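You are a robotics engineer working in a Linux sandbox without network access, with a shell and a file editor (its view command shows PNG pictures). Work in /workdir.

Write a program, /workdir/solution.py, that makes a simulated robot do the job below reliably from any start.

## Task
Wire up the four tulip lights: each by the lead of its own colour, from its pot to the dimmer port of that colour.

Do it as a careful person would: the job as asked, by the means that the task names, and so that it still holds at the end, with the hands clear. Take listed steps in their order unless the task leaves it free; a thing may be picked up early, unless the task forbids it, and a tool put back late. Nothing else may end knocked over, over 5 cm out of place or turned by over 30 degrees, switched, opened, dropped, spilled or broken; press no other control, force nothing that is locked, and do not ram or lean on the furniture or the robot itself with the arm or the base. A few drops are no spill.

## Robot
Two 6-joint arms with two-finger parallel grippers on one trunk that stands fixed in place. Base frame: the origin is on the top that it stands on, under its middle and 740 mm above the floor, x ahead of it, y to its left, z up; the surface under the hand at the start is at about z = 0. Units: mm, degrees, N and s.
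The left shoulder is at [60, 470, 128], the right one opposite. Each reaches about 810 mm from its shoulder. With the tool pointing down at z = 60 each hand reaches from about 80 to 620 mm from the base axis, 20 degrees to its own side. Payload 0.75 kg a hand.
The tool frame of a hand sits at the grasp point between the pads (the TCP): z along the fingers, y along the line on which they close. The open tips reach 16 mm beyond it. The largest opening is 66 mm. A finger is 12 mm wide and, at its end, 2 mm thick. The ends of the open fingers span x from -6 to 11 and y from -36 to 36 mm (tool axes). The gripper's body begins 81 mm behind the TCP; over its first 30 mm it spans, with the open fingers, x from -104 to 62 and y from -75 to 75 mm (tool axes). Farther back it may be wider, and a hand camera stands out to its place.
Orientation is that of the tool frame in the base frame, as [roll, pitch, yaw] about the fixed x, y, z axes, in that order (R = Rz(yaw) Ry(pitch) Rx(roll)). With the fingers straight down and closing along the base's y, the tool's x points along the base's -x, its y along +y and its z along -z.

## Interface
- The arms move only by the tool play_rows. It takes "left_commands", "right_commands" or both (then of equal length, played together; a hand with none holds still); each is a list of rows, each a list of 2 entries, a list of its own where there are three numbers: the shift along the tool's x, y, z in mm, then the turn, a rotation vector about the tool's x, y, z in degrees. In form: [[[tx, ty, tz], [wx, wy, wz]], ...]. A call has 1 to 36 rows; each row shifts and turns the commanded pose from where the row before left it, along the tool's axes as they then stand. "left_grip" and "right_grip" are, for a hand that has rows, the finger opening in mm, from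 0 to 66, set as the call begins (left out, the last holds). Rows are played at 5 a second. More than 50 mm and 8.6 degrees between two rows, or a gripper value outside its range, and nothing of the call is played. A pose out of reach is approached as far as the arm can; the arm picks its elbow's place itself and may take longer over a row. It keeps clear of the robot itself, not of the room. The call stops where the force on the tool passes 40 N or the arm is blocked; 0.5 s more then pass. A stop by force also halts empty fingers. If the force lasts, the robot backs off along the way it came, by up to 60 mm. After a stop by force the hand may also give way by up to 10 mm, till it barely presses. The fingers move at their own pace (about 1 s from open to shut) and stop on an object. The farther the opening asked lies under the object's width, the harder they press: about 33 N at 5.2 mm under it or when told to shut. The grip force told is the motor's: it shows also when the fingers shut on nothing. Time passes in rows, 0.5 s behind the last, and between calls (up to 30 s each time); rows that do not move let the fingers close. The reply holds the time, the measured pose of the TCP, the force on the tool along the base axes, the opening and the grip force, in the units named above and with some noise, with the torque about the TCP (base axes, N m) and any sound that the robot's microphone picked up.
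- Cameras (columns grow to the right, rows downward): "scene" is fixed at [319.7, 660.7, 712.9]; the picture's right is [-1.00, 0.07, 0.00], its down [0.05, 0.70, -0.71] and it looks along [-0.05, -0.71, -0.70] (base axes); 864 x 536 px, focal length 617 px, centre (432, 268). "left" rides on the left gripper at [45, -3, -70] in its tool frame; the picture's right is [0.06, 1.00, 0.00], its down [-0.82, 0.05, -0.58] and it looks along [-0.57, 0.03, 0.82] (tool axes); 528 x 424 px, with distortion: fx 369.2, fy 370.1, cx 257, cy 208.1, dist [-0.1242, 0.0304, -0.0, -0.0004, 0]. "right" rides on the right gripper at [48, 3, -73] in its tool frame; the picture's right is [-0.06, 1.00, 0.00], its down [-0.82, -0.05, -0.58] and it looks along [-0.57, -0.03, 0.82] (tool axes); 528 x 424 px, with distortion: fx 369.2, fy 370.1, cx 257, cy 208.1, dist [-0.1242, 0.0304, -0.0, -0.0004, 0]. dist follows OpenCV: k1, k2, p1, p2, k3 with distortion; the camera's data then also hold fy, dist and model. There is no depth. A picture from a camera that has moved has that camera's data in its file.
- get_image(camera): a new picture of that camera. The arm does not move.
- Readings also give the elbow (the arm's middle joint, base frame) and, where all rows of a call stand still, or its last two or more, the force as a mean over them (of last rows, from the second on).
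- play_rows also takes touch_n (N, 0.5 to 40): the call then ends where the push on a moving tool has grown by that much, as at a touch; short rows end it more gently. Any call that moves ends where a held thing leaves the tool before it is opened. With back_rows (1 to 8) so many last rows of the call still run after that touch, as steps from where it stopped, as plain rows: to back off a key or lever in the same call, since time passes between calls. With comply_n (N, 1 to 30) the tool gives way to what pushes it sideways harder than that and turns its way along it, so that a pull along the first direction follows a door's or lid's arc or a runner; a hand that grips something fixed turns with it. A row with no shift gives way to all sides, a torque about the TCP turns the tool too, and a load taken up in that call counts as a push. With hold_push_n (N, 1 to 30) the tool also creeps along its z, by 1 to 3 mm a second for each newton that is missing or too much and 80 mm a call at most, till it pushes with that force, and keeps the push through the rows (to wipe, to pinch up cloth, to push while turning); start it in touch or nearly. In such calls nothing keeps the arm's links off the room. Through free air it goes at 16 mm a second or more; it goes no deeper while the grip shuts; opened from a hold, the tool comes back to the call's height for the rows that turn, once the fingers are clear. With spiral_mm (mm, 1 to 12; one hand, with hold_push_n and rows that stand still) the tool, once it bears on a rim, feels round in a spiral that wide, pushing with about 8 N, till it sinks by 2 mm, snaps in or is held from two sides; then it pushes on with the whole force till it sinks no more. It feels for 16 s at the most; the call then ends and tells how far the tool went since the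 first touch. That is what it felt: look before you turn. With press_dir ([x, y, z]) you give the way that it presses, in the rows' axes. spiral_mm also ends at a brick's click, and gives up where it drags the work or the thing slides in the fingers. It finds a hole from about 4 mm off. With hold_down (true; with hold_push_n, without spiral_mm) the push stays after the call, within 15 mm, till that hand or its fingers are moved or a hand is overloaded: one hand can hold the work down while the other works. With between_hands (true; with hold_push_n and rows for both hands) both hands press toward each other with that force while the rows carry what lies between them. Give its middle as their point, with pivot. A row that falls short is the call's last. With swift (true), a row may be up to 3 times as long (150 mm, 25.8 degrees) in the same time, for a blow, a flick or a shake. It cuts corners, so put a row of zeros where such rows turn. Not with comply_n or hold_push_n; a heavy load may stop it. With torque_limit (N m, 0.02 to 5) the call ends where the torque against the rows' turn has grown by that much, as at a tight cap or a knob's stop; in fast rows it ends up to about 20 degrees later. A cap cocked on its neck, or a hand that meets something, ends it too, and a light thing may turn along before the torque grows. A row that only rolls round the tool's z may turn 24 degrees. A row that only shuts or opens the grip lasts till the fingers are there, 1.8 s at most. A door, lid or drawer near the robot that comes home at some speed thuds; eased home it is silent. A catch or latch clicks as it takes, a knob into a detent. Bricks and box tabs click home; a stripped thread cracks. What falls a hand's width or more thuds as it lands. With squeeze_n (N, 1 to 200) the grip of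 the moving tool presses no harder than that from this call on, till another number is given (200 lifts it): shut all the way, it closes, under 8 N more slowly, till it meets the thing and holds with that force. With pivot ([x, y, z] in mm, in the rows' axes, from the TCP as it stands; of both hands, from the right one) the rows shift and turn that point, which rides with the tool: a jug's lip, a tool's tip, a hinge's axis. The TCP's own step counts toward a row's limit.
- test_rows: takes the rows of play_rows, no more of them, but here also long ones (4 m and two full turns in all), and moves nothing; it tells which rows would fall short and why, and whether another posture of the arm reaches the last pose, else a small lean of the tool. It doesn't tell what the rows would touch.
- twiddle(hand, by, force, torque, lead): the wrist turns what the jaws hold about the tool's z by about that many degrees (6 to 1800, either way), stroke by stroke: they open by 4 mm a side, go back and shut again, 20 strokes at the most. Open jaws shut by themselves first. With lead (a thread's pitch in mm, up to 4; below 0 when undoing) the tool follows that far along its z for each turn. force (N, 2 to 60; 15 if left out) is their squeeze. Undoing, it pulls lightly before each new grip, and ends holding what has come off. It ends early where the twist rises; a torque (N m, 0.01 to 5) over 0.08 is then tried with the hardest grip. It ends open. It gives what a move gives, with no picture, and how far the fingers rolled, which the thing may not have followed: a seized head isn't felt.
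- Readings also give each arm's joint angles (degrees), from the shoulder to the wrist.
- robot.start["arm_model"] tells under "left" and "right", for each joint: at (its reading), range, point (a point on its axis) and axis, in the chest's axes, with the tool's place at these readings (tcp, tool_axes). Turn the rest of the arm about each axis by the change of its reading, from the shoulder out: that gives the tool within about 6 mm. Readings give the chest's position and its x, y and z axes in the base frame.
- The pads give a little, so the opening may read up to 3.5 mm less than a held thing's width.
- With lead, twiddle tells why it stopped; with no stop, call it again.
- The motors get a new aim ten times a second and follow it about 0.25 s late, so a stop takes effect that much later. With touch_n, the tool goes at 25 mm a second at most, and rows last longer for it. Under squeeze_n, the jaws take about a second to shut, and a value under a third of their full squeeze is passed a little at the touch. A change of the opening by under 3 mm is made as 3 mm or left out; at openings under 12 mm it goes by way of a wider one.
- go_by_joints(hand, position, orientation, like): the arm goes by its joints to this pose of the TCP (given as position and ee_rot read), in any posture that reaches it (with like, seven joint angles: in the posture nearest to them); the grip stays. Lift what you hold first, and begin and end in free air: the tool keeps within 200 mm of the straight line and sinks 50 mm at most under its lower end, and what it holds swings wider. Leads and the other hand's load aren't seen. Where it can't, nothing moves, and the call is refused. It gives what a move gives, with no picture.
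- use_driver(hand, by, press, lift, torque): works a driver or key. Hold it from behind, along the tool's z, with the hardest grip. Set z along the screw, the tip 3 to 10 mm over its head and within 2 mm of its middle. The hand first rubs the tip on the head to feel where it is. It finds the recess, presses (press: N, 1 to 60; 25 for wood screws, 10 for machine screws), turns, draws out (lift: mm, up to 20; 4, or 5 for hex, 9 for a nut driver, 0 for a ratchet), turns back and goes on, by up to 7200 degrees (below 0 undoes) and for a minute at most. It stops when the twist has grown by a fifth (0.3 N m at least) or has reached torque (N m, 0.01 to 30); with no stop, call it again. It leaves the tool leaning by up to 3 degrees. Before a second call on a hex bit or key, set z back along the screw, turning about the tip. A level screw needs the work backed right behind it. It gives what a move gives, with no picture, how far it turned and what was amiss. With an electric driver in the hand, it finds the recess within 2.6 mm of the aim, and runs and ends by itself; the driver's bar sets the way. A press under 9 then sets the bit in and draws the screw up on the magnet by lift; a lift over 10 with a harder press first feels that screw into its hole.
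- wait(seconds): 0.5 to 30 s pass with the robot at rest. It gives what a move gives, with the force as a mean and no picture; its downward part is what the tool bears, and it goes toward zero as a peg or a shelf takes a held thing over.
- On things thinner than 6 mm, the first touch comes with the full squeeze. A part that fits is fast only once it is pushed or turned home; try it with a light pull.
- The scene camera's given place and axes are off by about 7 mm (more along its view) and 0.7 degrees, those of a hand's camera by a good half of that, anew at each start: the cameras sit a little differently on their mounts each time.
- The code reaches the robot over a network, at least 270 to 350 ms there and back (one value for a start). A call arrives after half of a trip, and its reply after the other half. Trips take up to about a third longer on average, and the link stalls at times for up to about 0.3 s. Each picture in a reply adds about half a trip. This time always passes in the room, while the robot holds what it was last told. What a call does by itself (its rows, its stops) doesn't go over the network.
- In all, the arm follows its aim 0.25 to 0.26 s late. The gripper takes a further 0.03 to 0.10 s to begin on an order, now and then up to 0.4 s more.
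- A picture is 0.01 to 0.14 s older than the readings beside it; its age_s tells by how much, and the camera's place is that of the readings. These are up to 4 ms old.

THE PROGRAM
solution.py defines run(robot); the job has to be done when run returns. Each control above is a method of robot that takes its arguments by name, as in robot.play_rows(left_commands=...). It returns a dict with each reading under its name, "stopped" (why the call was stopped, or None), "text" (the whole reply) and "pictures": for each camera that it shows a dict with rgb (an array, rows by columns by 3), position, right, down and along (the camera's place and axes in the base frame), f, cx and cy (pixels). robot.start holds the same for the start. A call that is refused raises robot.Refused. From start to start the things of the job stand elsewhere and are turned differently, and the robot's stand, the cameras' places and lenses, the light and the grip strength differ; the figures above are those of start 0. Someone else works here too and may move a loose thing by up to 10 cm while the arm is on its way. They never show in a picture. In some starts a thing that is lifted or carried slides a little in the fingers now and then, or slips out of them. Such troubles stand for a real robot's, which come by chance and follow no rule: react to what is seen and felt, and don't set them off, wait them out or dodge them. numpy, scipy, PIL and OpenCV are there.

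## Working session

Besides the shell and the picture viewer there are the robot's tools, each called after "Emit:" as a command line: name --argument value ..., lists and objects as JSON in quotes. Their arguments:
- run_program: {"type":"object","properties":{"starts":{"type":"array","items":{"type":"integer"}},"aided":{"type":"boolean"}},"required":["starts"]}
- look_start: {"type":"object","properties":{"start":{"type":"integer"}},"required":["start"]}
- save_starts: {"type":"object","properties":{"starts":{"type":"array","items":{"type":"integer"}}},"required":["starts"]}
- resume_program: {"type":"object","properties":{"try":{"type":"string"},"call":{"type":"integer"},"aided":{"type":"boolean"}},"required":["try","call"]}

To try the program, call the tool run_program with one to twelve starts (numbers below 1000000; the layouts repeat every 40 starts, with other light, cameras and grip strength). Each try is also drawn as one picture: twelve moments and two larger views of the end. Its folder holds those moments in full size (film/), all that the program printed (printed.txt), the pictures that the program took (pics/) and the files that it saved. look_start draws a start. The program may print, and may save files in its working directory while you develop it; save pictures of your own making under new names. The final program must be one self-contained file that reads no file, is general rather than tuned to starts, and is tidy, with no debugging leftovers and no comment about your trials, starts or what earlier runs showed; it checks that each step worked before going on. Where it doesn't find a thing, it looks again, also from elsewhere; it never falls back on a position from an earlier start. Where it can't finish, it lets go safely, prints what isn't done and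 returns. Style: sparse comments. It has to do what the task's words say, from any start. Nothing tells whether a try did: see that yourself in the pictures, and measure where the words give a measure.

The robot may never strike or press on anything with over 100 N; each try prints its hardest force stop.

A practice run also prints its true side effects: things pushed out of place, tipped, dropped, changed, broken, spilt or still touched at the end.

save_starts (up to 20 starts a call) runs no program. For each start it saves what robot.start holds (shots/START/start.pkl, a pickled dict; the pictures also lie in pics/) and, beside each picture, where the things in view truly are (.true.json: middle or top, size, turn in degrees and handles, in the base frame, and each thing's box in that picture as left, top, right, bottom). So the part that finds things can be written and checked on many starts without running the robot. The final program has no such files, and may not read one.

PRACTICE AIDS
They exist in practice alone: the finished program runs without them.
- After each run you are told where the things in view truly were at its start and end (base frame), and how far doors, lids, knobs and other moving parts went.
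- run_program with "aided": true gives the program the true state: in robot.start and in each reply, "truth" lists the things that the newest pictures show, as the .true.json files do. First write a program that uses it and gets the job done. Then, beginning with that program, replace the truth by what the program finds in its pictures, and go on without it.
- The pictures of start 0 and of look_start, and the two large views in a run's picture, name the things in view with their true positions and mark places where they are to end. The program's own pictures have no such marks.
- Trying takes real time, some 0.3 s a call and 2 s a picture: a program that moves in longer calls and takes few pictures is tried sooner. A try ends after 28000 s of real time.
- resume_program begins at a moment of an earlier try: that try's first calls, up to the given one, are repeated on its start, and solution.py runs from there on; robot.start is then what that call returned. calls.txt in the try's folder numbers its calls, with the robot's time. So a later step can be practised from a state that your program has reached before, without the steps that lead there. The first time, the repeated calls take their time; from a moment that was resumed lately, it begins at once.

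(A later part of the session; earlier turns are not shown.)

Emit:
run_program --starts '[3,27,15,29,19,33]' --aided true

```text
start 3: the program ran to its end; ended at 106 s after 55 calls; force stops 0; side effects: tulip white lead a is still touched; picture: runs/022_start3/film.png
truly, at the start (base frame, mm): red lead middle [293.0, 274.0, 3.0]; red plug middle [397.0, 323.0, 7.0], turned -83.0 degrees; red plug middle [406.0, 252.0, 7.0], turned -83.0 degrees; white lead middle [263.0, 86.0, 3.0]; white plug middle [366.0, 135.0, 7.0], turned -82.0 degrees; white plug middle [376.0, 64.0, 7.0], turned -82.0 degrees; yellow lead middle [214.0, 3.0, 4.0]; yellow plug middle [326.0, 18.0, 7.0], turned -99.0 degrees; yellow plug middle [317.0, -50.0, 7.0], turned -102.0 degrees; blue lead middle [288.0, -71.0, 3.0]; blue plug middle [402.0, -67.0, 7.0], turned -106.0 degrees; blue plug middle [382.0, -136.0, 7.0], turned -106.0 degrees
truly, at the end (base frame, mm): red lead middle [293.0, 274.0, 3.0]; red plug middle [406.0, 252.0, 7.0], turned -83.0 degrees; white lead middle [297.0, 112.0, 12.0]; white plug middle [424.0, 185.0, 44.0], turned -90.0 degrees; white plug middle [379.0, 62.0, 7.0], turned -77.0 degrees; yellow lead middle [215.0, 7.0, 4.0]; yellow plug middle [326.0, 20.0, 7.0], turned -105.0 degrees; yellow plug middle [317.0, -50.0, 7.0], turned -102.0 degrees; blue lead middle [288.0, -71.0, 3.0]; blue plug middle [402.0, -67.0, 7.0], turned -106.0 degrees; blue plug middle [382.0, -136.0, 7.0], turned -106.0 degrees
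CRASH y", line 1242, in push
    forces = [min(force, 18)]*2*cut + [force]*(3 + (force > 0)) + [np.clip(force - 6, 0, 9)]*(force > 0)
                                                                  ~~~~~~~~~~~~~~~~~~~~~~~~~~^^~~~~~~~~~~
TypeError: can't multiply sequence by non-int of type 'numpy.bool'

home 0 grip 31.3 | c1 L !!ERROR55:can't multiply sequence by non-int of type 'numpy.bool'

start 27: the program ran to its end; ended at 89 s after 50 calls; force stops 0; side effects: tulip white lead a is still touched; picture: runs/022_start27/film.png
truly, at the start (base frame, mm): red lead middle [142.0, 129.0, 3.0]; red plug middle [246.0, 177.0, 7.0], turned -83.0 degrees; red plug middle [254.0, 106.0, 7.0], turned -83.0 degrees; white lead middle [117.0, -95.0, 3.0]; white plug middle [222.0, -51.0, 7.0], turned -86.0 degrees; white plug middle [228.0, -122.0, 7.0], turned -86.0 degrees; yellow lead middle [208.0, -188.0, 4.0]; yellow plug middle [325.0, -199.0, 7.0], turned -116.0 degrees; yellow plug middle [294.0, -263.0, 7.0], turned -116.0 degrees; blue lead middle [78.0, -252.0, 3.0]; blue plug middle [188.0, -218.0, 7.0], turned -91.0 degrees; blue plug middle [186.0, -290.0, 7.0], turned -91.0 degrees
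truly, at the end (base frame, mm): red lead middle [142.0, 129.0, 3.0]; red plug middle [246.0, 177.0, 7.0], turned -83.0 degrees; red plug middle [254.0, 106.0, 7.0], turned -83.0 degrees; white lead middle [183.0, -1.0, 12.0]; white plug middle [325.0, 34.0, 44.0], turned -90.0 degrees; white plug middle [231.0, -119.0, 7.0], turned -128.0 degrees; yellow lead middle [208.0, -188.0, 4.0]; yellow plug middle [325.0, -199.0, 7.0], turned -116.0 degrees; yellow plug middle [294.0, -263.0, 7.0], turned -116.0 degrees; blue lead middle [78.0, -252.0, 3.0]; blue plug middle [188.0, -218.0, 7.0], turned -91.0 degrees; blue plug middle [186.0, -290.0, 7.0], turned -91.0 degrees
CRASH y", line 1242, in push
    forces = [min(force, 18)]*2*cut + [force]*(3 + (force > 0)) + [np.clip(force - 6, 0, 9)]*(force > 0)
                                                                  ~~~~~~~~~~~~~~~~~~~~~~~~~~^^~~~~~~~~~~
TypeError: can't multiply sequence by non-int of type 'numpy.bool'

home 0 grip 33.6 | c1 L !!ERROR50:can't multiply sequence by non-int of type 'numpy.bool'

start 15: the program ran to its end; ended at 105 s after 55 calls; force stops 0; side effects: tulip white lead a is still touched; picture: runs/022_start15/film.png
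truly, at the start (base frame, mm): red lead middle [287.0, 280.0, 3.0]; red plug middle [398.0, 305.0, 7.0], turned -95.0 degrees; red plug middle [392.0, 234.0, 7.0], turned -95.0 degrees; white lead middle [225.0, 88.0, 3.0]; white plug middle [338.0, 106.0, 7.0], turned -99.0 degrees; white plug middle [327.0, 35.0, 7.0], turned -99.0 degrees; yellow lead middle [283.0, -70.0, 4.0]; yellow plug middle [396.0, -46.0, 7.0], turned -97.0 degrees; yellow plug middle [387.0, -118.0, 7.0], turned -95.0 degrees; blue lead middle [295.0, -157.0, 3.0]; blue plug middle [404.0, -191.0, 7.0], turned -125.0 degrees; blue plug middle [363.0, -249.0, 7.0], turned -125.0 degrees
truly, at the end (base frame, mm): red lead middle [287.0, 280.0, 3.0]; red plug middle [398.0, 305.0, 7.0], turned -95.0 degrees; red plug middle [392.0, 234.0, 7.0], turned -95.0 degrees; white lead middle [283.0, 152.0, 13.0]; white plug middle [425.0, 185.0, 45.0], turned -90.0 degrees; white plug middle [331.0, 37.0, 7.0], turned -126.0 degrees; yellow lead middle [283.0, -70.0, 4.0]; yellow plug middle [396.0, -46.0, 7.0], turned -97.0 degrees; yellow plug middle [387.0, -118.0, 7.0], turned -95.0 degrees; blue lead middle [295.0, -157.0, 3.0]; blue plug middle [404.0, -191.0, 7.0], turned -125.0 degrees; blue plug middle [363.0, -249.0, 7.0], turned -125.0 degrees
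CRASH y", line 1242, in push
    forces = [min(force, 18)]*2*cut + [force]*(3 + (force > 0)) + [np.clip(force - 6, 0, 9)]*(force > 0)
                                                                  ~~~~~~~~~~~~~~~~~~~~~~~~~~^^~~~~~~~~~~
TypeError: can't multiply sequence by non-int of type 'numpy.bool'

home 0 grip 33.2 | c1 L !!ERROR55:can't multiply sequence by non-int of type 'numpy.bool'

start 29: the program ran to its end; ended at 92 s after 52 calls; force stops 0; side effects: tulip red lead a is still touched; picture: runs/022_start29/film.png
truly, at the start (base frame, mm): red lead middle [132.0, 109.0, 3.0]; red plug middle [245.0, 126.0, 7.0], turned -100.0 degrees; red plug middle [233.0, 55.0, 7.0], turned -100.0 degrees; white lead middle [211.0, -2.0, 2.0]; white plug middle [318.0, 45.0, 7.0], turned -87.0 degrees; white plug middle [322.0, -26.0, 7.0], turned -87.0 degrees; yellow lead middle [148.0, -126.0, 3.0]; yellow plug middle [253.0, -80.0, 7.0], turned -85.0 degrees; yellow plug middle [259.0, -151.0, 7.0], turned -85.0 degrees; blue lead middle [160.0, -296.0, 3.0]; blue plug middle [264.0, -248.0, 7.0], turned -83.0 degrees; blue plug middle [273.0, -319.0, 7.0], turned -83.0 degrees
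truly, at the end (base frame, mm): red lead middle [185.0, 182.0, 12.0]; red plug middle [325.0, 230.0, 45.0], turned -90.0 degrees; red plug middle [236.0, 57.0, 7.0], turned -128.0 degrees; white lead middle [211.0, -2.0, 2.0]; white plug middle [318.0, 46.0, 7.0], turned -87.0 degrees; white plug middle [322.0, -26.0, 7.0], turned -87.0 degrees; yellow lead middle [148.0, -126.0, 3.0]; yellow plug middle [253.0, -80.0, 7.0], turned -85.0 degrees; yellow plug middle [259.0, -151.0, 7.0], turned -85.0 degrees; blue lead middle [160.0, -296.0, 3.0]; blue plug middle [264.0, -248.0, 7.0], turned -83.0 degrees; blue plug middle [273.0, -319.0, 7.0], turned -83.0 degrees
CRASH y", line 1242, in push
    forces = [min(force, 18)]*2*cut + [force]*(3 + (force > 0)) + [np.clip(force - 6, 0, 9)]*(force > 0)
                                                                  ~~~~~~~~~~~~~~~~~~~~~~~~~~^^~~~~~~~~~~
TypeError: can't multiply sequence by non-int of type 'numpy.bool'

home 0 grip 33.3 | c0 L !!ERROR52:can't multiply sequence by non-int of type 'numpy.bool'

start 19: the program ran to its end; ended at 89 s after 49 calls; force stops 0; side effects: tulip white lead a is still touched; picture: runs/022_start19/film.png
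truly, at the start (base frame, mm): red lead middle [309.0, 370.0, 3.0]; red plug middle [421.0, 345.0, 7.0], turned -121.0 degrees; red plug middle [384.0, 283.0, 7.0], turned -121.0 degrees; white lead middle [247.0, 136.0, 3.0]; white plug middle [361.0, 147.0, 7.0], turned -103.0 degrees; white plug middle [345.0, 77.0, 7.0], turned -103.0 degrees; yellow lead middle [244.0, -23.0, 3.0]; yellow plug middle [344.0, 32.0, 7.0], turned -79.0 degrees; yellow plug middle [357.0, -38.0, 7.0], turned -79.0 degrees; blue lead middle [269.0, -200.0, 3.0]; blue plug middle [383.0, -211.0, 7.0], turned -114.0 degrees; blue plug middle [354.0, -277.0, 7.0], turned -114.0 degrees
truly, at the end (base frame, mm): red lead middle [309.0, 370.0, 3.0]; red plug middle [421.0, 345.0, 7.0], turned -121.0 degrees; red plug middle [384.0, 283.0, 7.0], turned -121.0 degrees; white lead middle [284.0, 160.0, 13.0]; white plug middle [425.0, 184.0, 44.0], turned -91.0 degrees; yellow lead middle [244.0, -23.0, 3.0]; yellow plug middle [357.0, -38.0, 7.0], turned -79.0 degrees; blue lead middle [269.0, -200.0, 3.0]; blue plug middle [383.0, -211.0, 7.0], turned -114.0 degrees; blue plug middle [354.0, -277.0, 7.0], turned -114.0 degrees
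CRASH y", line 1242, in push
    forces = [min(force, 18)]*2*cut + [force]*(3 + (force > 0)) + [np.clip(force - 6, 0, 9)]*(force > 0)
                                                                  ~~~~~~~~~~~~~~~~~~~~~~~~~~^^~~~~~~~~~~
TypeError: can't multiply sequence by non-int of type 'numpy.bool'

home 0 grip 33.6 | c1 L !!ERROR49:can't multiply sequence by non-int of type 'numpy.bool'

start 33: the program ran to its end; ended at 97 s after 53 calls; force stops 0; side effects: tulip white lead a is still touched; picture: runs/022_start33/film.png
truly, at the start (base frame, mm): red lead middle [225.0, 265.0, 3.0]; red plug middle [334.0, 233.0, 7.0], turned -125.0 degrees; red plug middle [294.0, 174.0, 7.0], turned -125.0 degrees; white lead middle [288.0, 96.0, 4.0]; white plug middle [401.0, 129.0, 7.0], turned -89.0 degrees; white plug middle [395.0, 58.0, 7.0], turned -92.0 degrees; yellow lead middle [313.0, -16.0, 3.0]; yellow plug middle [426.0, -34.0, 7.0], turned -117.0 degrees; yellow plug middle [393.0, -97.0, 7.0], turned -117.0 degrees; blue lead middle [291.0, -308.0, 3.0]; blue plug middle [390.0, -251.0, 7.0], turned -78.0 degrees; blue plug middle [405.0, -321.0, 7.0], turned -78.0 degrees
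truly, at the end (base frame, mm): red lead middle [225.0, 265.0, 3.0]; red plug middle [334.0, 233.0, 7.0], turned -125.0 degrees; red plug middle [294.0, 174.0, 7.0], turned -125.0 degrees; white lead middle [303.0, 105.0, 13.0]; white plug middle [424.0, 135.0, 45.0], turned -90.0 degrees; white plug middle [395.0, 57.0, 7.0], turned -92.0 degrees; yellow lead middle [313.0, -16.0, 3.0]; yellow plug middle [393.0, -97.0, 7.0], turned -117.0 degrees; blue lead middle [291.0, -308.0, 3.0]; blue plug middle [390.0, -251.0, 7.0], turned -78.0 degrees; blue plug middle [405.0, -321.0, 7.0], turned -78.0 degrees
CRASH y", line 1242, in push
    forces = [min(force, 18)]*2*cut + [force]*(3 + (force > 0)) + [np.clip(force - 6, 0, 9)]*(force > 0)
                                                                  ~~~~~~~~~~~~~~~~~~~~~~~~~~^^~~~~~~~~~~
TypeError: can't multiply sequence by non-int of type 'numpy.bool'

home 0 grip 31.6 | c1 L !!ERROR53:can't multiply sequence by non-int of type 'numpy.bool'
```

```bash
cd /workdir && wc -l src/*.py && cat src/e_job.py
```

```text
  114 src/a_geometry.py
  343 src/b_vision.py
  239 src/c_arm.py
   76 src/d_row.py
  630 src/e_job.py
 1402 total


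class Wiring:
    """The whole job, and what is known of the sockets and the plugs."""
    # Places for the left hand in the base frame.
    PARK, HUB = np.array([320., 400, 290]), np.array([220., 170, 240])
    TILTS = (30, 35, 24, 17)
    ORDER = (1, 5, 6, 2, 0, 3, 7, 4)
    ATTEMPTS = 44

    def __init__(self, robot):
        self.robot = robot
        self.arms = Arm(robot, 'left'), Arm(robot, 'right')
        self.active = None
        self.row = row_shape()
        self.votes = np.zeros((8, len(COLOURS)))
        self.colours = {}
        self.seen = []
        self.filled, self.home = set(), set()
        self.setbacks, self.shifts = np.zeros((2, 8), int)
        self.held = None

    # Moving about

    def obstacles(self, arm, apart=None):
        stand = [(-arm.origin[0], -arm.origin[1], z, 58 if z < 110 else 28) for z in range(0, 500, 25)]
        return np.vstack([self.row, stand, *(plug_shape(self.seated(k)) for k in self.filled - {apart})])

    def strain(self, arm, p, R, gap, margin, apart=None):
        """How awkward a pose is; infinite where it is out of reach or too near something."""
        q = arm.posture(p, R)
        reach = np.linalg.norm(arm.wrist(p, R))
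        if q is None or reach > 587 or clearance(self.obstacles(arm, apart), p, R, gap) < margin:
            return np.inf
        return max(0, reach - 555)/4 + max(0, 20 - q[4])/2

    def slack(self, colour, p):
        """Whether a plug of this colour can be here without pulling on the other end of its lead."""
        return all(np.linalg.norm(p - SOCKETS[k] + 38*X) < CORD - 25 for k in self.filled if self.colours[k] == colour)

    def plan(self, arm, p, R, height):
        """Postures up, across and down to a pose, as far back from the row as it takes; or None."""
        here, axes = arm.pose()
        balls, gap = self.obstacles(arm), AJAR if self.held else OPEN
        margin = min(12, clearance(balls, here, axes, gap) - 3, clearance(balls, p, R, gap) - 3)
        floor = min(here[2], p[2], height) - 5

        def over(place, back, height):
            return np.array([min(place[0], -back), place[1], max(place[2], height)])

        def clear(place, axes):
            return (place[2] > floor and clearance(balls, place, axes, gap) > margin
                    and (not self.held or self.slack(self.held.colour, place)))

        hub = self.HUB*[1, arm.sign, 1] - arm.origin, attitude(0, 10)
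        for z, between in itertools.product((height, floor), ([], [hub])):
            for first, last in ((30, 30), (70, 70), (110, 30), (30, 110), (120, 120), (170, 170), (-99, -99)):
                try:
                    path = arm.path([(over(here, first, z), axes), *between, (over(p, last, z), R), (p, R)], 28)
                except Stopped:
                    continue
                if all(clear(*arm.pose(q)) for q in path):
                    return path
        return None

    def travel(self, arm, p, R, height=75., **options):
        path = self.plan(arm, p, R, height)
        if path is None:
            raise Stopped('there is no clear way')
        arm.follow(path, **options)

    def use(self, arm):
        """Parks the other arm."""
        other = self.active
        if other not in (None, arm):
            self.travel(other, self.PARK*[1, other.sign, 1] - other.origin, attitude(0, 0), 150, grip=OPEN)
        self.active = arm

    def look_at(self, arm, target, distance, tilt, heading=0.):
        """A view of a place from about this distance and tilt, or None where the arm has none."""
        place, axes = arm.mounted(arm.errors)
        sight = axes @ unit(np.array([0, -.14, 1]))
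        swings = (0, -25*arm.sign, 25*arm.sign, -heading)
        for swing, more, scale in itertools.product(swings, (0, -12, 12, -24), (1, .85, 1.2, 1.5)):
            R = attitude(heading + swing, tilt + more)
            p = target - R @ (sight*distance*scale + place - arm.tip)
            path = p[2] > 40 and self.strain(arm, p, R, OPEN, 15) < 8 and self.plan(arm, p, R, 85.)
            if path:
                self.use(arm)
                arm.follow(path, grip=OPEN)
                return arm.look()
        return None

    def nearer(self, place):
        """The arms, the one nearer to this place first."""
        return sorted(self.arms, key=lambda arm: -arm.sign*(place[1] + arm.origin[1]))

    # Seeing

    def sight_holes(self, arm, view, within):
        pairs = {k: pair for k, pair in match_holes(view, find_holes(view), within).items() if k not in self.filled}
        for k, (colour, _) in pairs.items():
            if k in PORTS:
                self.votes[k, COLOURS.index(colour)] += 1
        if pairs:
            arm.calibrate(view, [(k, uv) for k, (_, uv) in pairs.items()])
        return pairs

    def sight_flowers(self, arm, view):
        patch = np.array([[0, y, z] for y in range(-16, 17, 4) for z in range(-20, 21, 4)]) + FLOWER
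        for k in POTS:
            uv = view.project(patch + SOCKETS[k]*Y)
            uv = uv[sample(arm.fingers, uv, 1.) < .5]
            if len(uv) > len(patch)/2:
                shares = np.array([sample(view.masks[colour], uv).mean() for colour in COLOURS])
                self.votes[k] += shares if shares[:3].max() < .2 else shares*[1, 1, 1, 0]

    def sight_plugs(self, arm, view):
        """Finds the lying plugs in a view and puts them in place of what was known there."""
        hidden = arm.fingers.astype(np.uint8)
        for k in self.filled:
            for part in BODY, BOOT:
                cv2.fillConvexPoly(hidden, np.int32(self.seated(k).outline(view, part, 4)[2]), 1)
        found = [p for p in find_plugs(view, hidden > 0) if p.score > .5 and (p.middle[0] < 0 or abs(p.middle[1]) > 290)]
        for colour in {p.colour for p in found}:
            self.seen = [p for p in self.seen
                         if p.colour != colour or sample(hidden, view.project(p.along(np.c_[[-24, 14]])), 1.).any()]
        self.seen = sorted(found, key=lambda p: -p.score) + self.seen
        return found

    def sight_seated(self, view, k):
        """Notes it if a socket is empty or its plug stands out; returns the plug where it is made out."""
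        clear = np.zeros(view.value.shape, bool)
        plug = max((fit_plug(view, self.seated(k, out), (4, 1.5, .7, 3, 3), clear) for out in (0, 3, 6)),
                   key=lambda p: p.score)
        if plug.score > .5:
            if plug.middle[0] < SEATED - 2.6:
                self.home.discard(k)
            return plug
        if find_mouth(view, k, self.colours[k]) is not None:
            self.filled.discard(k)
            self.home.discard(k)
        return None

    def seated(self, k, out=0.):
        return Plug(self.colours[k], SOCKETS[k] + X*(SEATED - out), 0)

    def lying(self, colour):
        """The best guesses at the loose plugs of a colour."""
        plugs = []
        for plug in self.seen:
            if plug.colour == colour and all(np.linalg.norm(plug.middle - p.middle) > 12 for p in plugs):
                plugs.append(plug)
        return plugs[:sum(c == colour and k not in self.filled for k, c in self.colours.items())]

    def partner(self, k):
        return next(j for j, colour in self.colours.items() if j != k and colour == self.colours[k])

    def forget(self, plug):
        self.seen = [p for p in self.seen if p.colour != plug.colour or np.linalg.norm(p.middle - plug.middle) > 20]

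    def search(self, k):
        """Looks the table over, near this socket's lead first and differently after each setback."""
        colour = self.colours[k]
        known = self.ends(colour)
        start = np.mean([end.middle for end in known] or [SOCKETS[k]], 0)*Y - 90*X
        distance, tilt, swing = ((290, 0, 8), (230, 20, 25), (250, 10, -15))[self.setbacks[k] % 3]
        places = [np.array([x, y, 0.]) for x in (-80, -220) for y in range(-385, 386, 110)]
        for place in sorted(places, key=lambda place: np.linalg.norm(place - start)):
            for arm in self.nearer(place):
                view = self.look_at(arm, place, distance, tilt, -arm.sign*swing)
                if view:
                    self.sight_plugs(arm, view)
                    break
            if len(self.ends(colour)) > len(known):
                return
        raise Stopped(f'a {colour} plug was not found')

    # Getting ready

    def prepare(self):
        for arm in self.arms:
            p, R = arm.pose()
            away = [(np.array([300, p[1], p[2]]), R)] if p[0] > 305 else []
            arm.move(*away, (self.PARK*[1, arm.sign, 1], attitude(0, 0)))
            arm.anchor(arm.aim)
        for arm in self.arms:
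            self.use(arm)
            self.get_bearings(arm)
        for distance, y in itertools.product((300, 380, 240), (200, -200, 60, -60)):
            if self.read_colours():
                return
            arm = self.arms[y < 0]
            view = self.look_at(arm, np.array([20, y, 100.]), distance, 30)
            if view:
                self.sight_holes(arm, view, 6)
                self.sight_flowers(arm, view)
        raise Stopped('the colours of the flowers and the ports are not clear')

    def get_bearings(self, arm):
        """Finds the row, calibrates the arm against its sockets and surveys this side of the table."""
        s = arm.sign
        arm.move((self.HUB*[1, s, 1], attitude(0, 0)))
        for x, y, tilt in ((215, 0, 5), (200, s*70, 20), (200, -s*40, 20), (170, 0, 0), (230, s*100, 0)):
            arm.move((np.array([x, y - 20, 200]), attitude(0, tilt)))
            views = [arm.look()]
            found = match_row(arm, views[0], find_holes(views[0]))
            if found:
                break
        else:
            raise Stopped('the row of sockets was not found')
        arm.errors[12:] = arm.expected[12:] = found[0]
        arm.calibrate(views[0], found[1])
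        for target, distance, tilt, heading in (
                ((-90, s*70, 0), 300, 0, -s*5), ((0, s*40, 45), 200, 30, 0), ((20, s*200, 100), 330, 30, 0),
                ((-90, s*260, 0), 300, 0, -s*12), ((0, s*200, 45), 200, 28, s*8)):
            view = self.look_at(arm, np.array(target, float), distance, tilt, heading)
            if view:
                self.sight_holes(arm, view, 18 if len(views) < 3 else 8)
                views.append(view)
        arm.measure_fingers(views)
        for view in views:
            self.sight_flowers(arm, arm.locate(view))
            self.sight_plugs(arm, view)

    def read_colours(self):
        """Gives each colour one pot and one port, once three of each are plain."""
        for group in POTS, PORTS:
            votes = self.votes[list(group)]
            shares = votes/(votes.sum(1, keepdims=True) + .2)
            best = max(itertools.permutations(range(4)), key=lambda order: shares[range(4), order].sum())
            if np.sort(shares[range(4), best])[1] < .5:
                return False
            self.colours.update({k: COLOURS[i] for k, i in zip(group, best)})
        return True

    # Planning

    def pick_strain(self, arm, plug, held):
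        p, R = held.carried(plug.middle, plug.heading)
        strain = self.strain(arm, p, R, AJAR, -3) + self.strain(arm, p + 52*Z - 12*plug.axis, R, AJAR, -3)/4
        return strain if strain == np.inf else strain + 2*max(0, 4 - clearance(self.obstacles(arm), p, R, AJAR))

    def best_lean(self, arm, k, held):
        """The cost and the lean at which the hand best brings a plug home in this socket."""
        options = []
        for lean in -arm.sign*np.array([0, 10, 20, 30]):
            pose = held.carried(self.seated(k).middle, 0, lean)
            options.append((self.strain(arm, *pose, AJAR, -1, k) + abs(lean)/5, lean))
            if options[-1][0] <= abs(lean)/5 + 2:
                break
        return min(options)

    def route(self, plug, k, arms):
        """The cheapest way for one hand to take this plug to that socket: cost, arm and grasp."""
        best = (np.inf, None, None)
        for arm, tilt, forward in itertools.product(arms, self.TILTS, (3, -3, -8)):
            held, cost = grasp(plug.colour, tilt, forward), abs(tilt - 30)/2 + (3 - forward)
            cost += max(0, np.linalg.norm(arm.wrist(*held.carried(SOCKETS[k]))) - 500)/50
            if cost < best[0]:
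                cost += self.pick_strain(arm, plug, held)
            if cost < best[0]:
                cost += self.best_lean(arm, k, held)[0]
            if cost < best[0]:
                best = (cost, arm, held)
        return best

    def free_places(self, plug, near, coming=()):
        """Places on the table to lay this plug, those near that point and clear of the other leads first."""
        others = [other for colour in COLOURS for other in self.lying(colour) if not overlap(other, plug)]
        mates = [end for end in self.ends(plug.colour) if not overlap(end, plug) or end.middle[2] > 30][:1]
        leads = [coming, *map(self.ends, COLOURS)]
        places = [np.array([x, y, LYING]) for x in range(-210, -60, 20) for y in range(-300, 301, 20)]

        def cost(place):
            laid = Plug(plug.colour, place, 0)
            room = min([np.linalg.norm(place - other.along(at)) for other in others for at in (-20, 0, 20)] + [50])
            under = sum(self.hindrance(ends, laid) for ends in leads)
            over = sum(self.hindrance([laid, *mates], other) for other in others)
            return np.linalg.norm(place - near) + 8*(50 - room) + 8*(under + over)

        return sorted((place for place in places if self.slack(plug.colour, place)), key=cost)

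    def detour(self, plug, k, arms, coming=()):
        """An arm, a grasp and a place to lay a plug, from where it has a clear route to its socket."""
        grasps = [grasp(plug.colour, tilt, forward) for tilt in (25, 10, 35, -5, -20, -35) for forward in (0, -8)]
        picks = [(self.pick_strain(arm, plug, held), arm, held) for arm in arms for held in grasps]
        picks = sorted((pick for pick in picks if pick[0] < np.inf), key=lambda pick: pick[0]//2)[:6]
        near = plug.middle + (SOCKETS[k] - 90*X - plug.middle)*(.15 if coming else .5)
        for place in self.free_places(plug, near, coming)[:80]:
            for heading in (0, np.copysign(25, plug.heading)):
                laid = Plug(plug.colour, place, heading)
                pick = next((pick for pick in picks if self.pick_strain(pick[1], laid, pick[2]) < 6), None)
                if pick and self.route(laid, k, self.arms)[0] < 9:
                    return pick[1], pick[2], laid
        raise Stopped(f'a {plug.colour} plug is out of reach')

    def way(self, plug, k, arms, coming):
        """Arm and grasp for this plug, and the place to lay it first if it can't go straight in."""
        _, arm, held = self.route(plug, k, arms)
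        return (arm, held, None) if arm and not coming else self.detour(plug, k, arms, coming)

    def hindrance(self, ends, plug):
        """How much a lead, given by the known ones of its two plugs, is in the way of picking up this plug."""
        seated = [end for end in ends if end.middle[2] > 30]
        points = [end.along(np.c_[-24:15:6])[:, :2] for end in seated]
        if len(ends) == 2 and ends[0].colour != plug.colour:
            points.append(cord_shape(*ends))
        if not points:
            return 0.
        away = np.linalg.norm(plug.along(np.c_[[-10, 2, 14]])[:, None, :2] - np.vstack(points), axis=-1).min()
        pose = grasp(plug.colour, 30, 3).carried(plug.middle, plug.heading)
        room = min([clearance(plug_shape(end), *pose, AJAR) for end in seated] + [5])
        return max(0, 28 - away)**2/10 + min(5 - room, 12)**2

    def ends(self, colour):
        return [self.seated(k) for k in self.filled if self.colours[k] == colour] + self.lying(colour)

    def assign(self):
        """The loose plugs by their sockets. The left one of two goes left, so that the cord gets no twist."""
        jobs = {}
        for colour in COLOURS:
            plugs = self.lying(colour)
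            sockets = [k for k in range(8) if self.colours[k] == colour and k not in self.filled]
            left = np.cross(Z, sum(plug.axis for plug in plugs) + X/2)
            if len(plugs) == 1:
                sockets.sort(key=lambda k: abs(SOCKETS[k, 1] - plugs[0].middle[1]))
            jobs.update(zip(sockets, sorted(plugs, key=lambda plug: -plug.middle @ left)))
        return jobs

    def lead(self, colour, jobs, done):
        """The plugs of a lead as they will be when these of the jobs are done."""
        sockets = [k for k in self.filled | set(jobs) if self.colours[k] == colour]
        return [jobs[k] if k in jobs and k not in done else self.seated(k) for k in sockets]

    def schedule(self, jobs):
        """The first job of the order in which the leads hinder each other least."""
        @cache
        def hindrance(k, colour, done):
            return self.hindrance(self.lead(colour, jobs, done), jobs[k])

        def options(done):
            for k in set(jobs) - done:
                cost = sum(hindrance(k, c, frozenset(j for j in done if self.colours[j] == c)) for c in COLOURS)
                cost += 4*(k in PORTS and self.partner(k) not in done | self.filled)
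                yield cost - self.ORDER.index(k)*len(done)/20 + rest(done | {k}), k

        @cache
        def rest(done):
            return min(options(done), default=(0,))[0]

        return min(options(frozenset()), key=lambda option: option[0] + 12*self.setbacks[option[1]])[1]

    def buried(self, k, jobs):
        """A job whose plug would come to lie under the lead that job k moves, and that lead as it would be."""
        before, after = (self.lead(self.colours[k], jobs, done) for done in ((), {k}))
        for j, plug in jobs.items():
            if j != k and self.shifts[j] < 2 and self.hindrance(after, plug) > self.hindrance(before, plug) + 20:
                return j, after
        return None

    # Handling

    def examine(self, arm, plug, tilt):
        """Looks at a lying plug from close by, from the sides too if need be; returns it as it lies now."""
        reach, known = 35 if len(self.lying(plug.colour)) > 1 else 300, False
        for distance, less, swing in (150, 12, 0), (250, 25, 0), (170, 10, 35), (170, 10, -35), (150, 0, 0):
            view = self.look_at(arm, plug.middle, distance, tilt - less, plug.heading + swing*(not known))
            if view is None:
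                continue
            self.sight_holes(arm, view, 4)
            self.forget(plug)
            away, found = min(((np.linalg.norm(p.middle - plug.middle), p) for p in self.sight_plugs(arm, view)
                               if p.colour == plug.colour), key=lambda pair: pair[0], default=(np.inf, None))
            if away < reach:
                plug, known = found, True
                if distance < 200 and away < 25:
                    break
        if not known:
            self.seen = [p for p in self.seen if p.colour != plug.colour]
            raise Stopped(f'a {plug.colour} plug is not where it was seen')
        self.seen.insert(0, plug)
        return plug

    def pick(self, arm, plug, held):
        """Comes down with the fingers shut, so that no other cord gets between them, and opens just over the plug."""
        p, R = held.carried(plug.middle*[1, 1, 0] + LYING*Z, plug.heading)
        above = p + 52*Z - 12*plug.axis
        self.forget(plug)
        if np.linalg.norm(turn_vector(arm.pose()[1].T @ R)) > 25:
            self.travel(arm, above, R)
        arm.grip(SHUT)
        arm.move((above, R), step=12)
        arm.approach(p + 19*Z, R, -14*Z, 1.)
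        arm.grip(AJAR)
        for _ in range(3):
            if abs(arm.move((p, R), step=4)[2]) < 1.5:
                break
        self.take(arm, plug)
        arm.move((above, R), step=10)

    def take(self, arm, plug):
        arm.grip(0)
        if not 10 < arm.gap < 15:
            raise Stopped(f'a {plug.colour} plug was missed')
        self.held = plug.seen_from(*arm.pose())
        self.feel(arm)

    def feel(self, arm, view=None):
        """Measures how the plug sits in the fingers; returns it in the row frame."""
        view = view or arm.look()
        here, axes = arm.pose()
        plug = find_held(view, self.held.placed(here, axes), axes)
        if arm.gap < 9 or plug.score < .45:
            raise Stopped(f'a {plug.colour} plug does not sit right in the fingers')
        self.held = plug.seen_from(here, axes)
        return plug

    def lay(self, arm, laid):
        """Lowers the held plug to this place on the table and lets go."""
        R = attitude(laid.heading, np.clip(self.held.tilt, -35, 40))
        plug = self.held.placed(np.zeros(3), R)
        p = laid.middle - plug.middle + Z*(1 + 20*abs(plug.axis[2]))
        p[2] = max(p[2], LYING/2)
        self.travel(arm, p + 25*Z, R)
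        arm.move((p, R), step=5)
        self.let_go(arm)
        self.seen.insert(0, laid)

    def let_go(self, arm):
        arm.grip(AJAR)
        self.held = None
        p, R = arm.pose()
        arm.move((p - 12*R[:, 2], R), (p - 40*R[:, 2] - 12*X, R), step=8)

    def line_up(self, arm, k):
        """Brings the held plug's pin squarely before the socket's hole."""
        for _ in range(4):
            cost, lean = self.best_lean(arm, k, self.held)
            if cost == np.inf or self.held.carried(np.zeros(3))[0][2] > -1:
                raise Stopped(f'a {self.held.colour} plug has shifted in the fingers')
            mouth = SOCKETS[k]
            if np.linalg.norm(arm.pose()[0] - mouth) > 30:
                self.travel(arm, *self.held.carried(mouth - X*(PIN_END + 40), 0, lean))
            arm.move(self.held.carried(mouth - X*(PIN_END + 20), 0, lean), step=6)
            view = arm.look()
            hole = find_mouth(view, k, self.colours[k])
            if hole is not None:
                arm.calibrate(view, [(k, hole)])
                mouth = view.meet(hole, 0, 0.)
            if abs(self.feel(arm, view).rise) > 8:
                continue
            arm.approach(*self.held.carried(mouth - X*(PIN_END + 2.5), 0, lean), 15*X, .5)
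            plug = self.feel(arm)
            if np.linalg.norm((plug.along(PIN_END) - mouth)[1:]) < 1.3 and abs(plug.rise) < 2.5:
                return
        raise Stopped('a plug would not line up with its socket')

    def push(self, arm, k):
        """Presses the held plug straight in, ever harder while it won't go; tells whether it snapped or bottomed.

        Each press ends lightly, because the robot drops its aim unannounced under a lasting high force.
        """
        start, aim, (along, up, give) = arm.pose()[0][0], arm.aim, arm.rates()
        advance = force = lift = 0.
        arm.heard, cut, bottomed, depths = '', False, False, []
        for _ in range(40):
            snapped = 'snap' in arm.heard
            goal = aim + along*(advance + 1.5) + up*lift
            forces = [min(force, 18)]*2*cut + [force]*(3 + (force > 0)) + [np.clip(force - 6, 0, 9)]*(force > 0)
            cut = arm.press([goal + give*newtons for newtons in forces])
            moved = arm.pose()[0][0] - start - advance
            advance += max(moved, 0)
            if advance > 6:
                self.filled.add(k)
            if snapped and moved < .4 or moved < -4:
                break
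            if 'snap' in arm.heard:
                force = min(force, 18)
                continue
            force += (moved < 1)*(3 + (force > 5))
            if force > 12:
                plug = self.feel(arm)
                depths.append(plug.middle[0] - SEATED)
                lift = np.clip(lift + np.clip(.5*plug.rise, -1.5, 1.5), -4, 4)
                bottomed = force > 24 and len(depths) > 3 and -2 < depths[-1] < depths[-4] + .4
                on_rim = force > 16 and depths[-1] < -7.5
                if bottomed or on_rim or force > 56 or arm.pose()[0][0] > -5:
                    break
        arm.relax()
        return bottomed or 'snap' in arm.heard

    def finish(self, arm, k):
        """Pushes the lined-up plug home, lets go and sees that it stays."""
        home = self.push(arm, k)
        if self.feel(arm).middle[0] < SEATED - 7:
            self.filled.discard(k)
            raise Stopped('a plug did not find its hole')
        self.filled.add(k)
        self.let_go(arm)
        if home:
            self.home.add(k)
        self.sight_seated(arm.look(), k)
        if k not in self.home:
            raise Stopped(f'a {self.colours[k]} plug is not home')

    def connect(self, k, plug, coming=()):
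        """Takes a loose plug to this socket, or for now only out of the way of a coming lead."""
        arm, held, _ = self.way(plug, k, self.arms, coming)
        plug = self.examine(arm, plug, held.tilt)
        suits = self.route(plug, k, [arm])[0] < self.route(plug, k, self.arms)[0] + 5
        chosen, held, laid = self.way(plug, k, [arm] if suits and not coming else self.arms, coming)
        if chosen is not arm:
            arm, plug = chosen, self.examine(chosen, plug, held.tilt)
        k = next((j for j, other in self.assign().items() if other is plug), k)
        self.pick(arm, plug, held)
        if laid:
            return self.lay(arm, laid)
        if arm.gap > GRIPPED + .35 and self.shifts[k] < 2:
            self.shifts[k] += 1
            raise Stopped('another cord is caught in the fingers')
        self.line_up(arm, k)
        self.finish(arm, k)

    def reseat(self, k):
        """Takes a new hold of a plug that may be short of home, and pushes it on."""
        held, tries = grasp(self.colours[k], 30, -3), self.setbacks[k]
        ways = [(arm, *self.best_lean(arm, k, held)) for arm in self.nearer(SOCKETS[k])]
        ways = [way for way in ways if way[1] < np.inf] or ways
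        arm, _, lean = ways[tries//3 % len(ways)]
        view = self.look_at(arm, self.seated(k).middle, 160, 20, (25, 0, -25)[tries % 3])
        if view:
            self.sight_holes(arm, view, 4)
        plug = view and self.sight_seated(view, k)
        if not plug:
            raise Stopped(f'no {self.colours[k]} plug is seen in its socket')
        p, R = held.carried(plug.middle, 0, lean)
        self.travel(arm, p - 30*R[:, 2] - 12*X, R, grip=AJAR)
        arm.approach(p, R, 12*X, .5)
        self.take(arm, plug)
        self.finish(arm, k)

    def recover(self):
        """After a setback: leaves a held plug in its socket or on the table, and draws the hand clear."""
        arm = self.active
        with suppress(*TROUBLE):
            if self.held and arm.gap > 9:
                self.put_back(arm)
        with suppress(*TROUBLE):
            if arm and arm.gap < AJAR - 4:
                self.let_go(arm)

    def put_back(self, arm):
        p, R = arm.pose()
        plug = self.held.placed(p, R)
        if plug.middle[2] < 15 or plug.middle[0] > SEATED - 7:
            return
        if plug.middle[0] > -45:
            arm.move((p - 25*X, R), step=6)
        level = grasp(plug.colour, np.clip(self.held.tilt, -35, 40), 0)
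        for place in self.free_places(plug, plug.middle*[1, .7, 0])[:40]:
            laid = Plug(plug.colour, place, plug.heading)
            if self.pick_strain(arm, laid, level) < 8:
                return self.lay(arm, laid)

    def inspect(self):
        """Looks all the plugs over once more, in case later work has pulled one out."""
        for group in (0, 1), (2, 3), (4, 5), (6, 7):
            place = SOCKETS[list(group)].mean(0) + SEATED*X
            for arm in self.nearer(place):
                view = self.look_at(arm, place, 220, 15)
                if view:
                    for k in group:
                        self.sight_seated(view, k)
                    break

    def choose(self):
        """The socket that is to be worked on next, the step that it needs and what that takes."""
        jobs = self.assign()
        steps = [(self.setbacks[k] - 2, k, self.reseat) for k in self.filled - self.home]
        steps += [(self.setbacks[k] - 2.5, k, self.search) for k in set(range(8)) - self.filled - set(jobs)]
        if jobs:
            k = self.schedule(jobs)
            steps.append((self.setbacks[k], k, self.connect, jobs[k]))
        _, k, step, *plug = min(steps, key=lambda step: step[0])
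        buried = plug and self.buried(k, jobs)
        if buried:
            k, coming = buried
            self.shifts[k] += 1
            return k, step, jobs[k], coming
        return k, step, *plug

    def attempt(self):
        k, step, *details = self.choose()
        try:
            step(k, *details)
        except TROUBLE:
            self.setbacks[k] += 1
            for plug in details[:1]:
                self.forget(plug)
            self.recover()

    def work(self):
        self.prepare()
        inspections = 0
        for _ in range(self.ATTEMPTS):
            self.attempt()
            if len(self.home) == 8 and inspections < 3:
                inspections += 1
                with suppress(*TROUBLE):
                    self.inspect()
            if len(self.home) == 8:
                return

    def report(self):
        for k in sorted(set(range(8)) - self.home):
            name = self.colours.get(k, f'number {k + 1}')
            print(f"Not done: no plug is known to be home in the {name} {'pot' if k in POTS else 'port'}.")


def run(robot):
    job = Wiring(robot)
    try:
        job.work()
    except TROUBLE as trouble:
        print(f'Given up: {trouble}.')
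        job.recover()
    with suppress(*TROUBLE):
        job.use(None)
    job.report()
```

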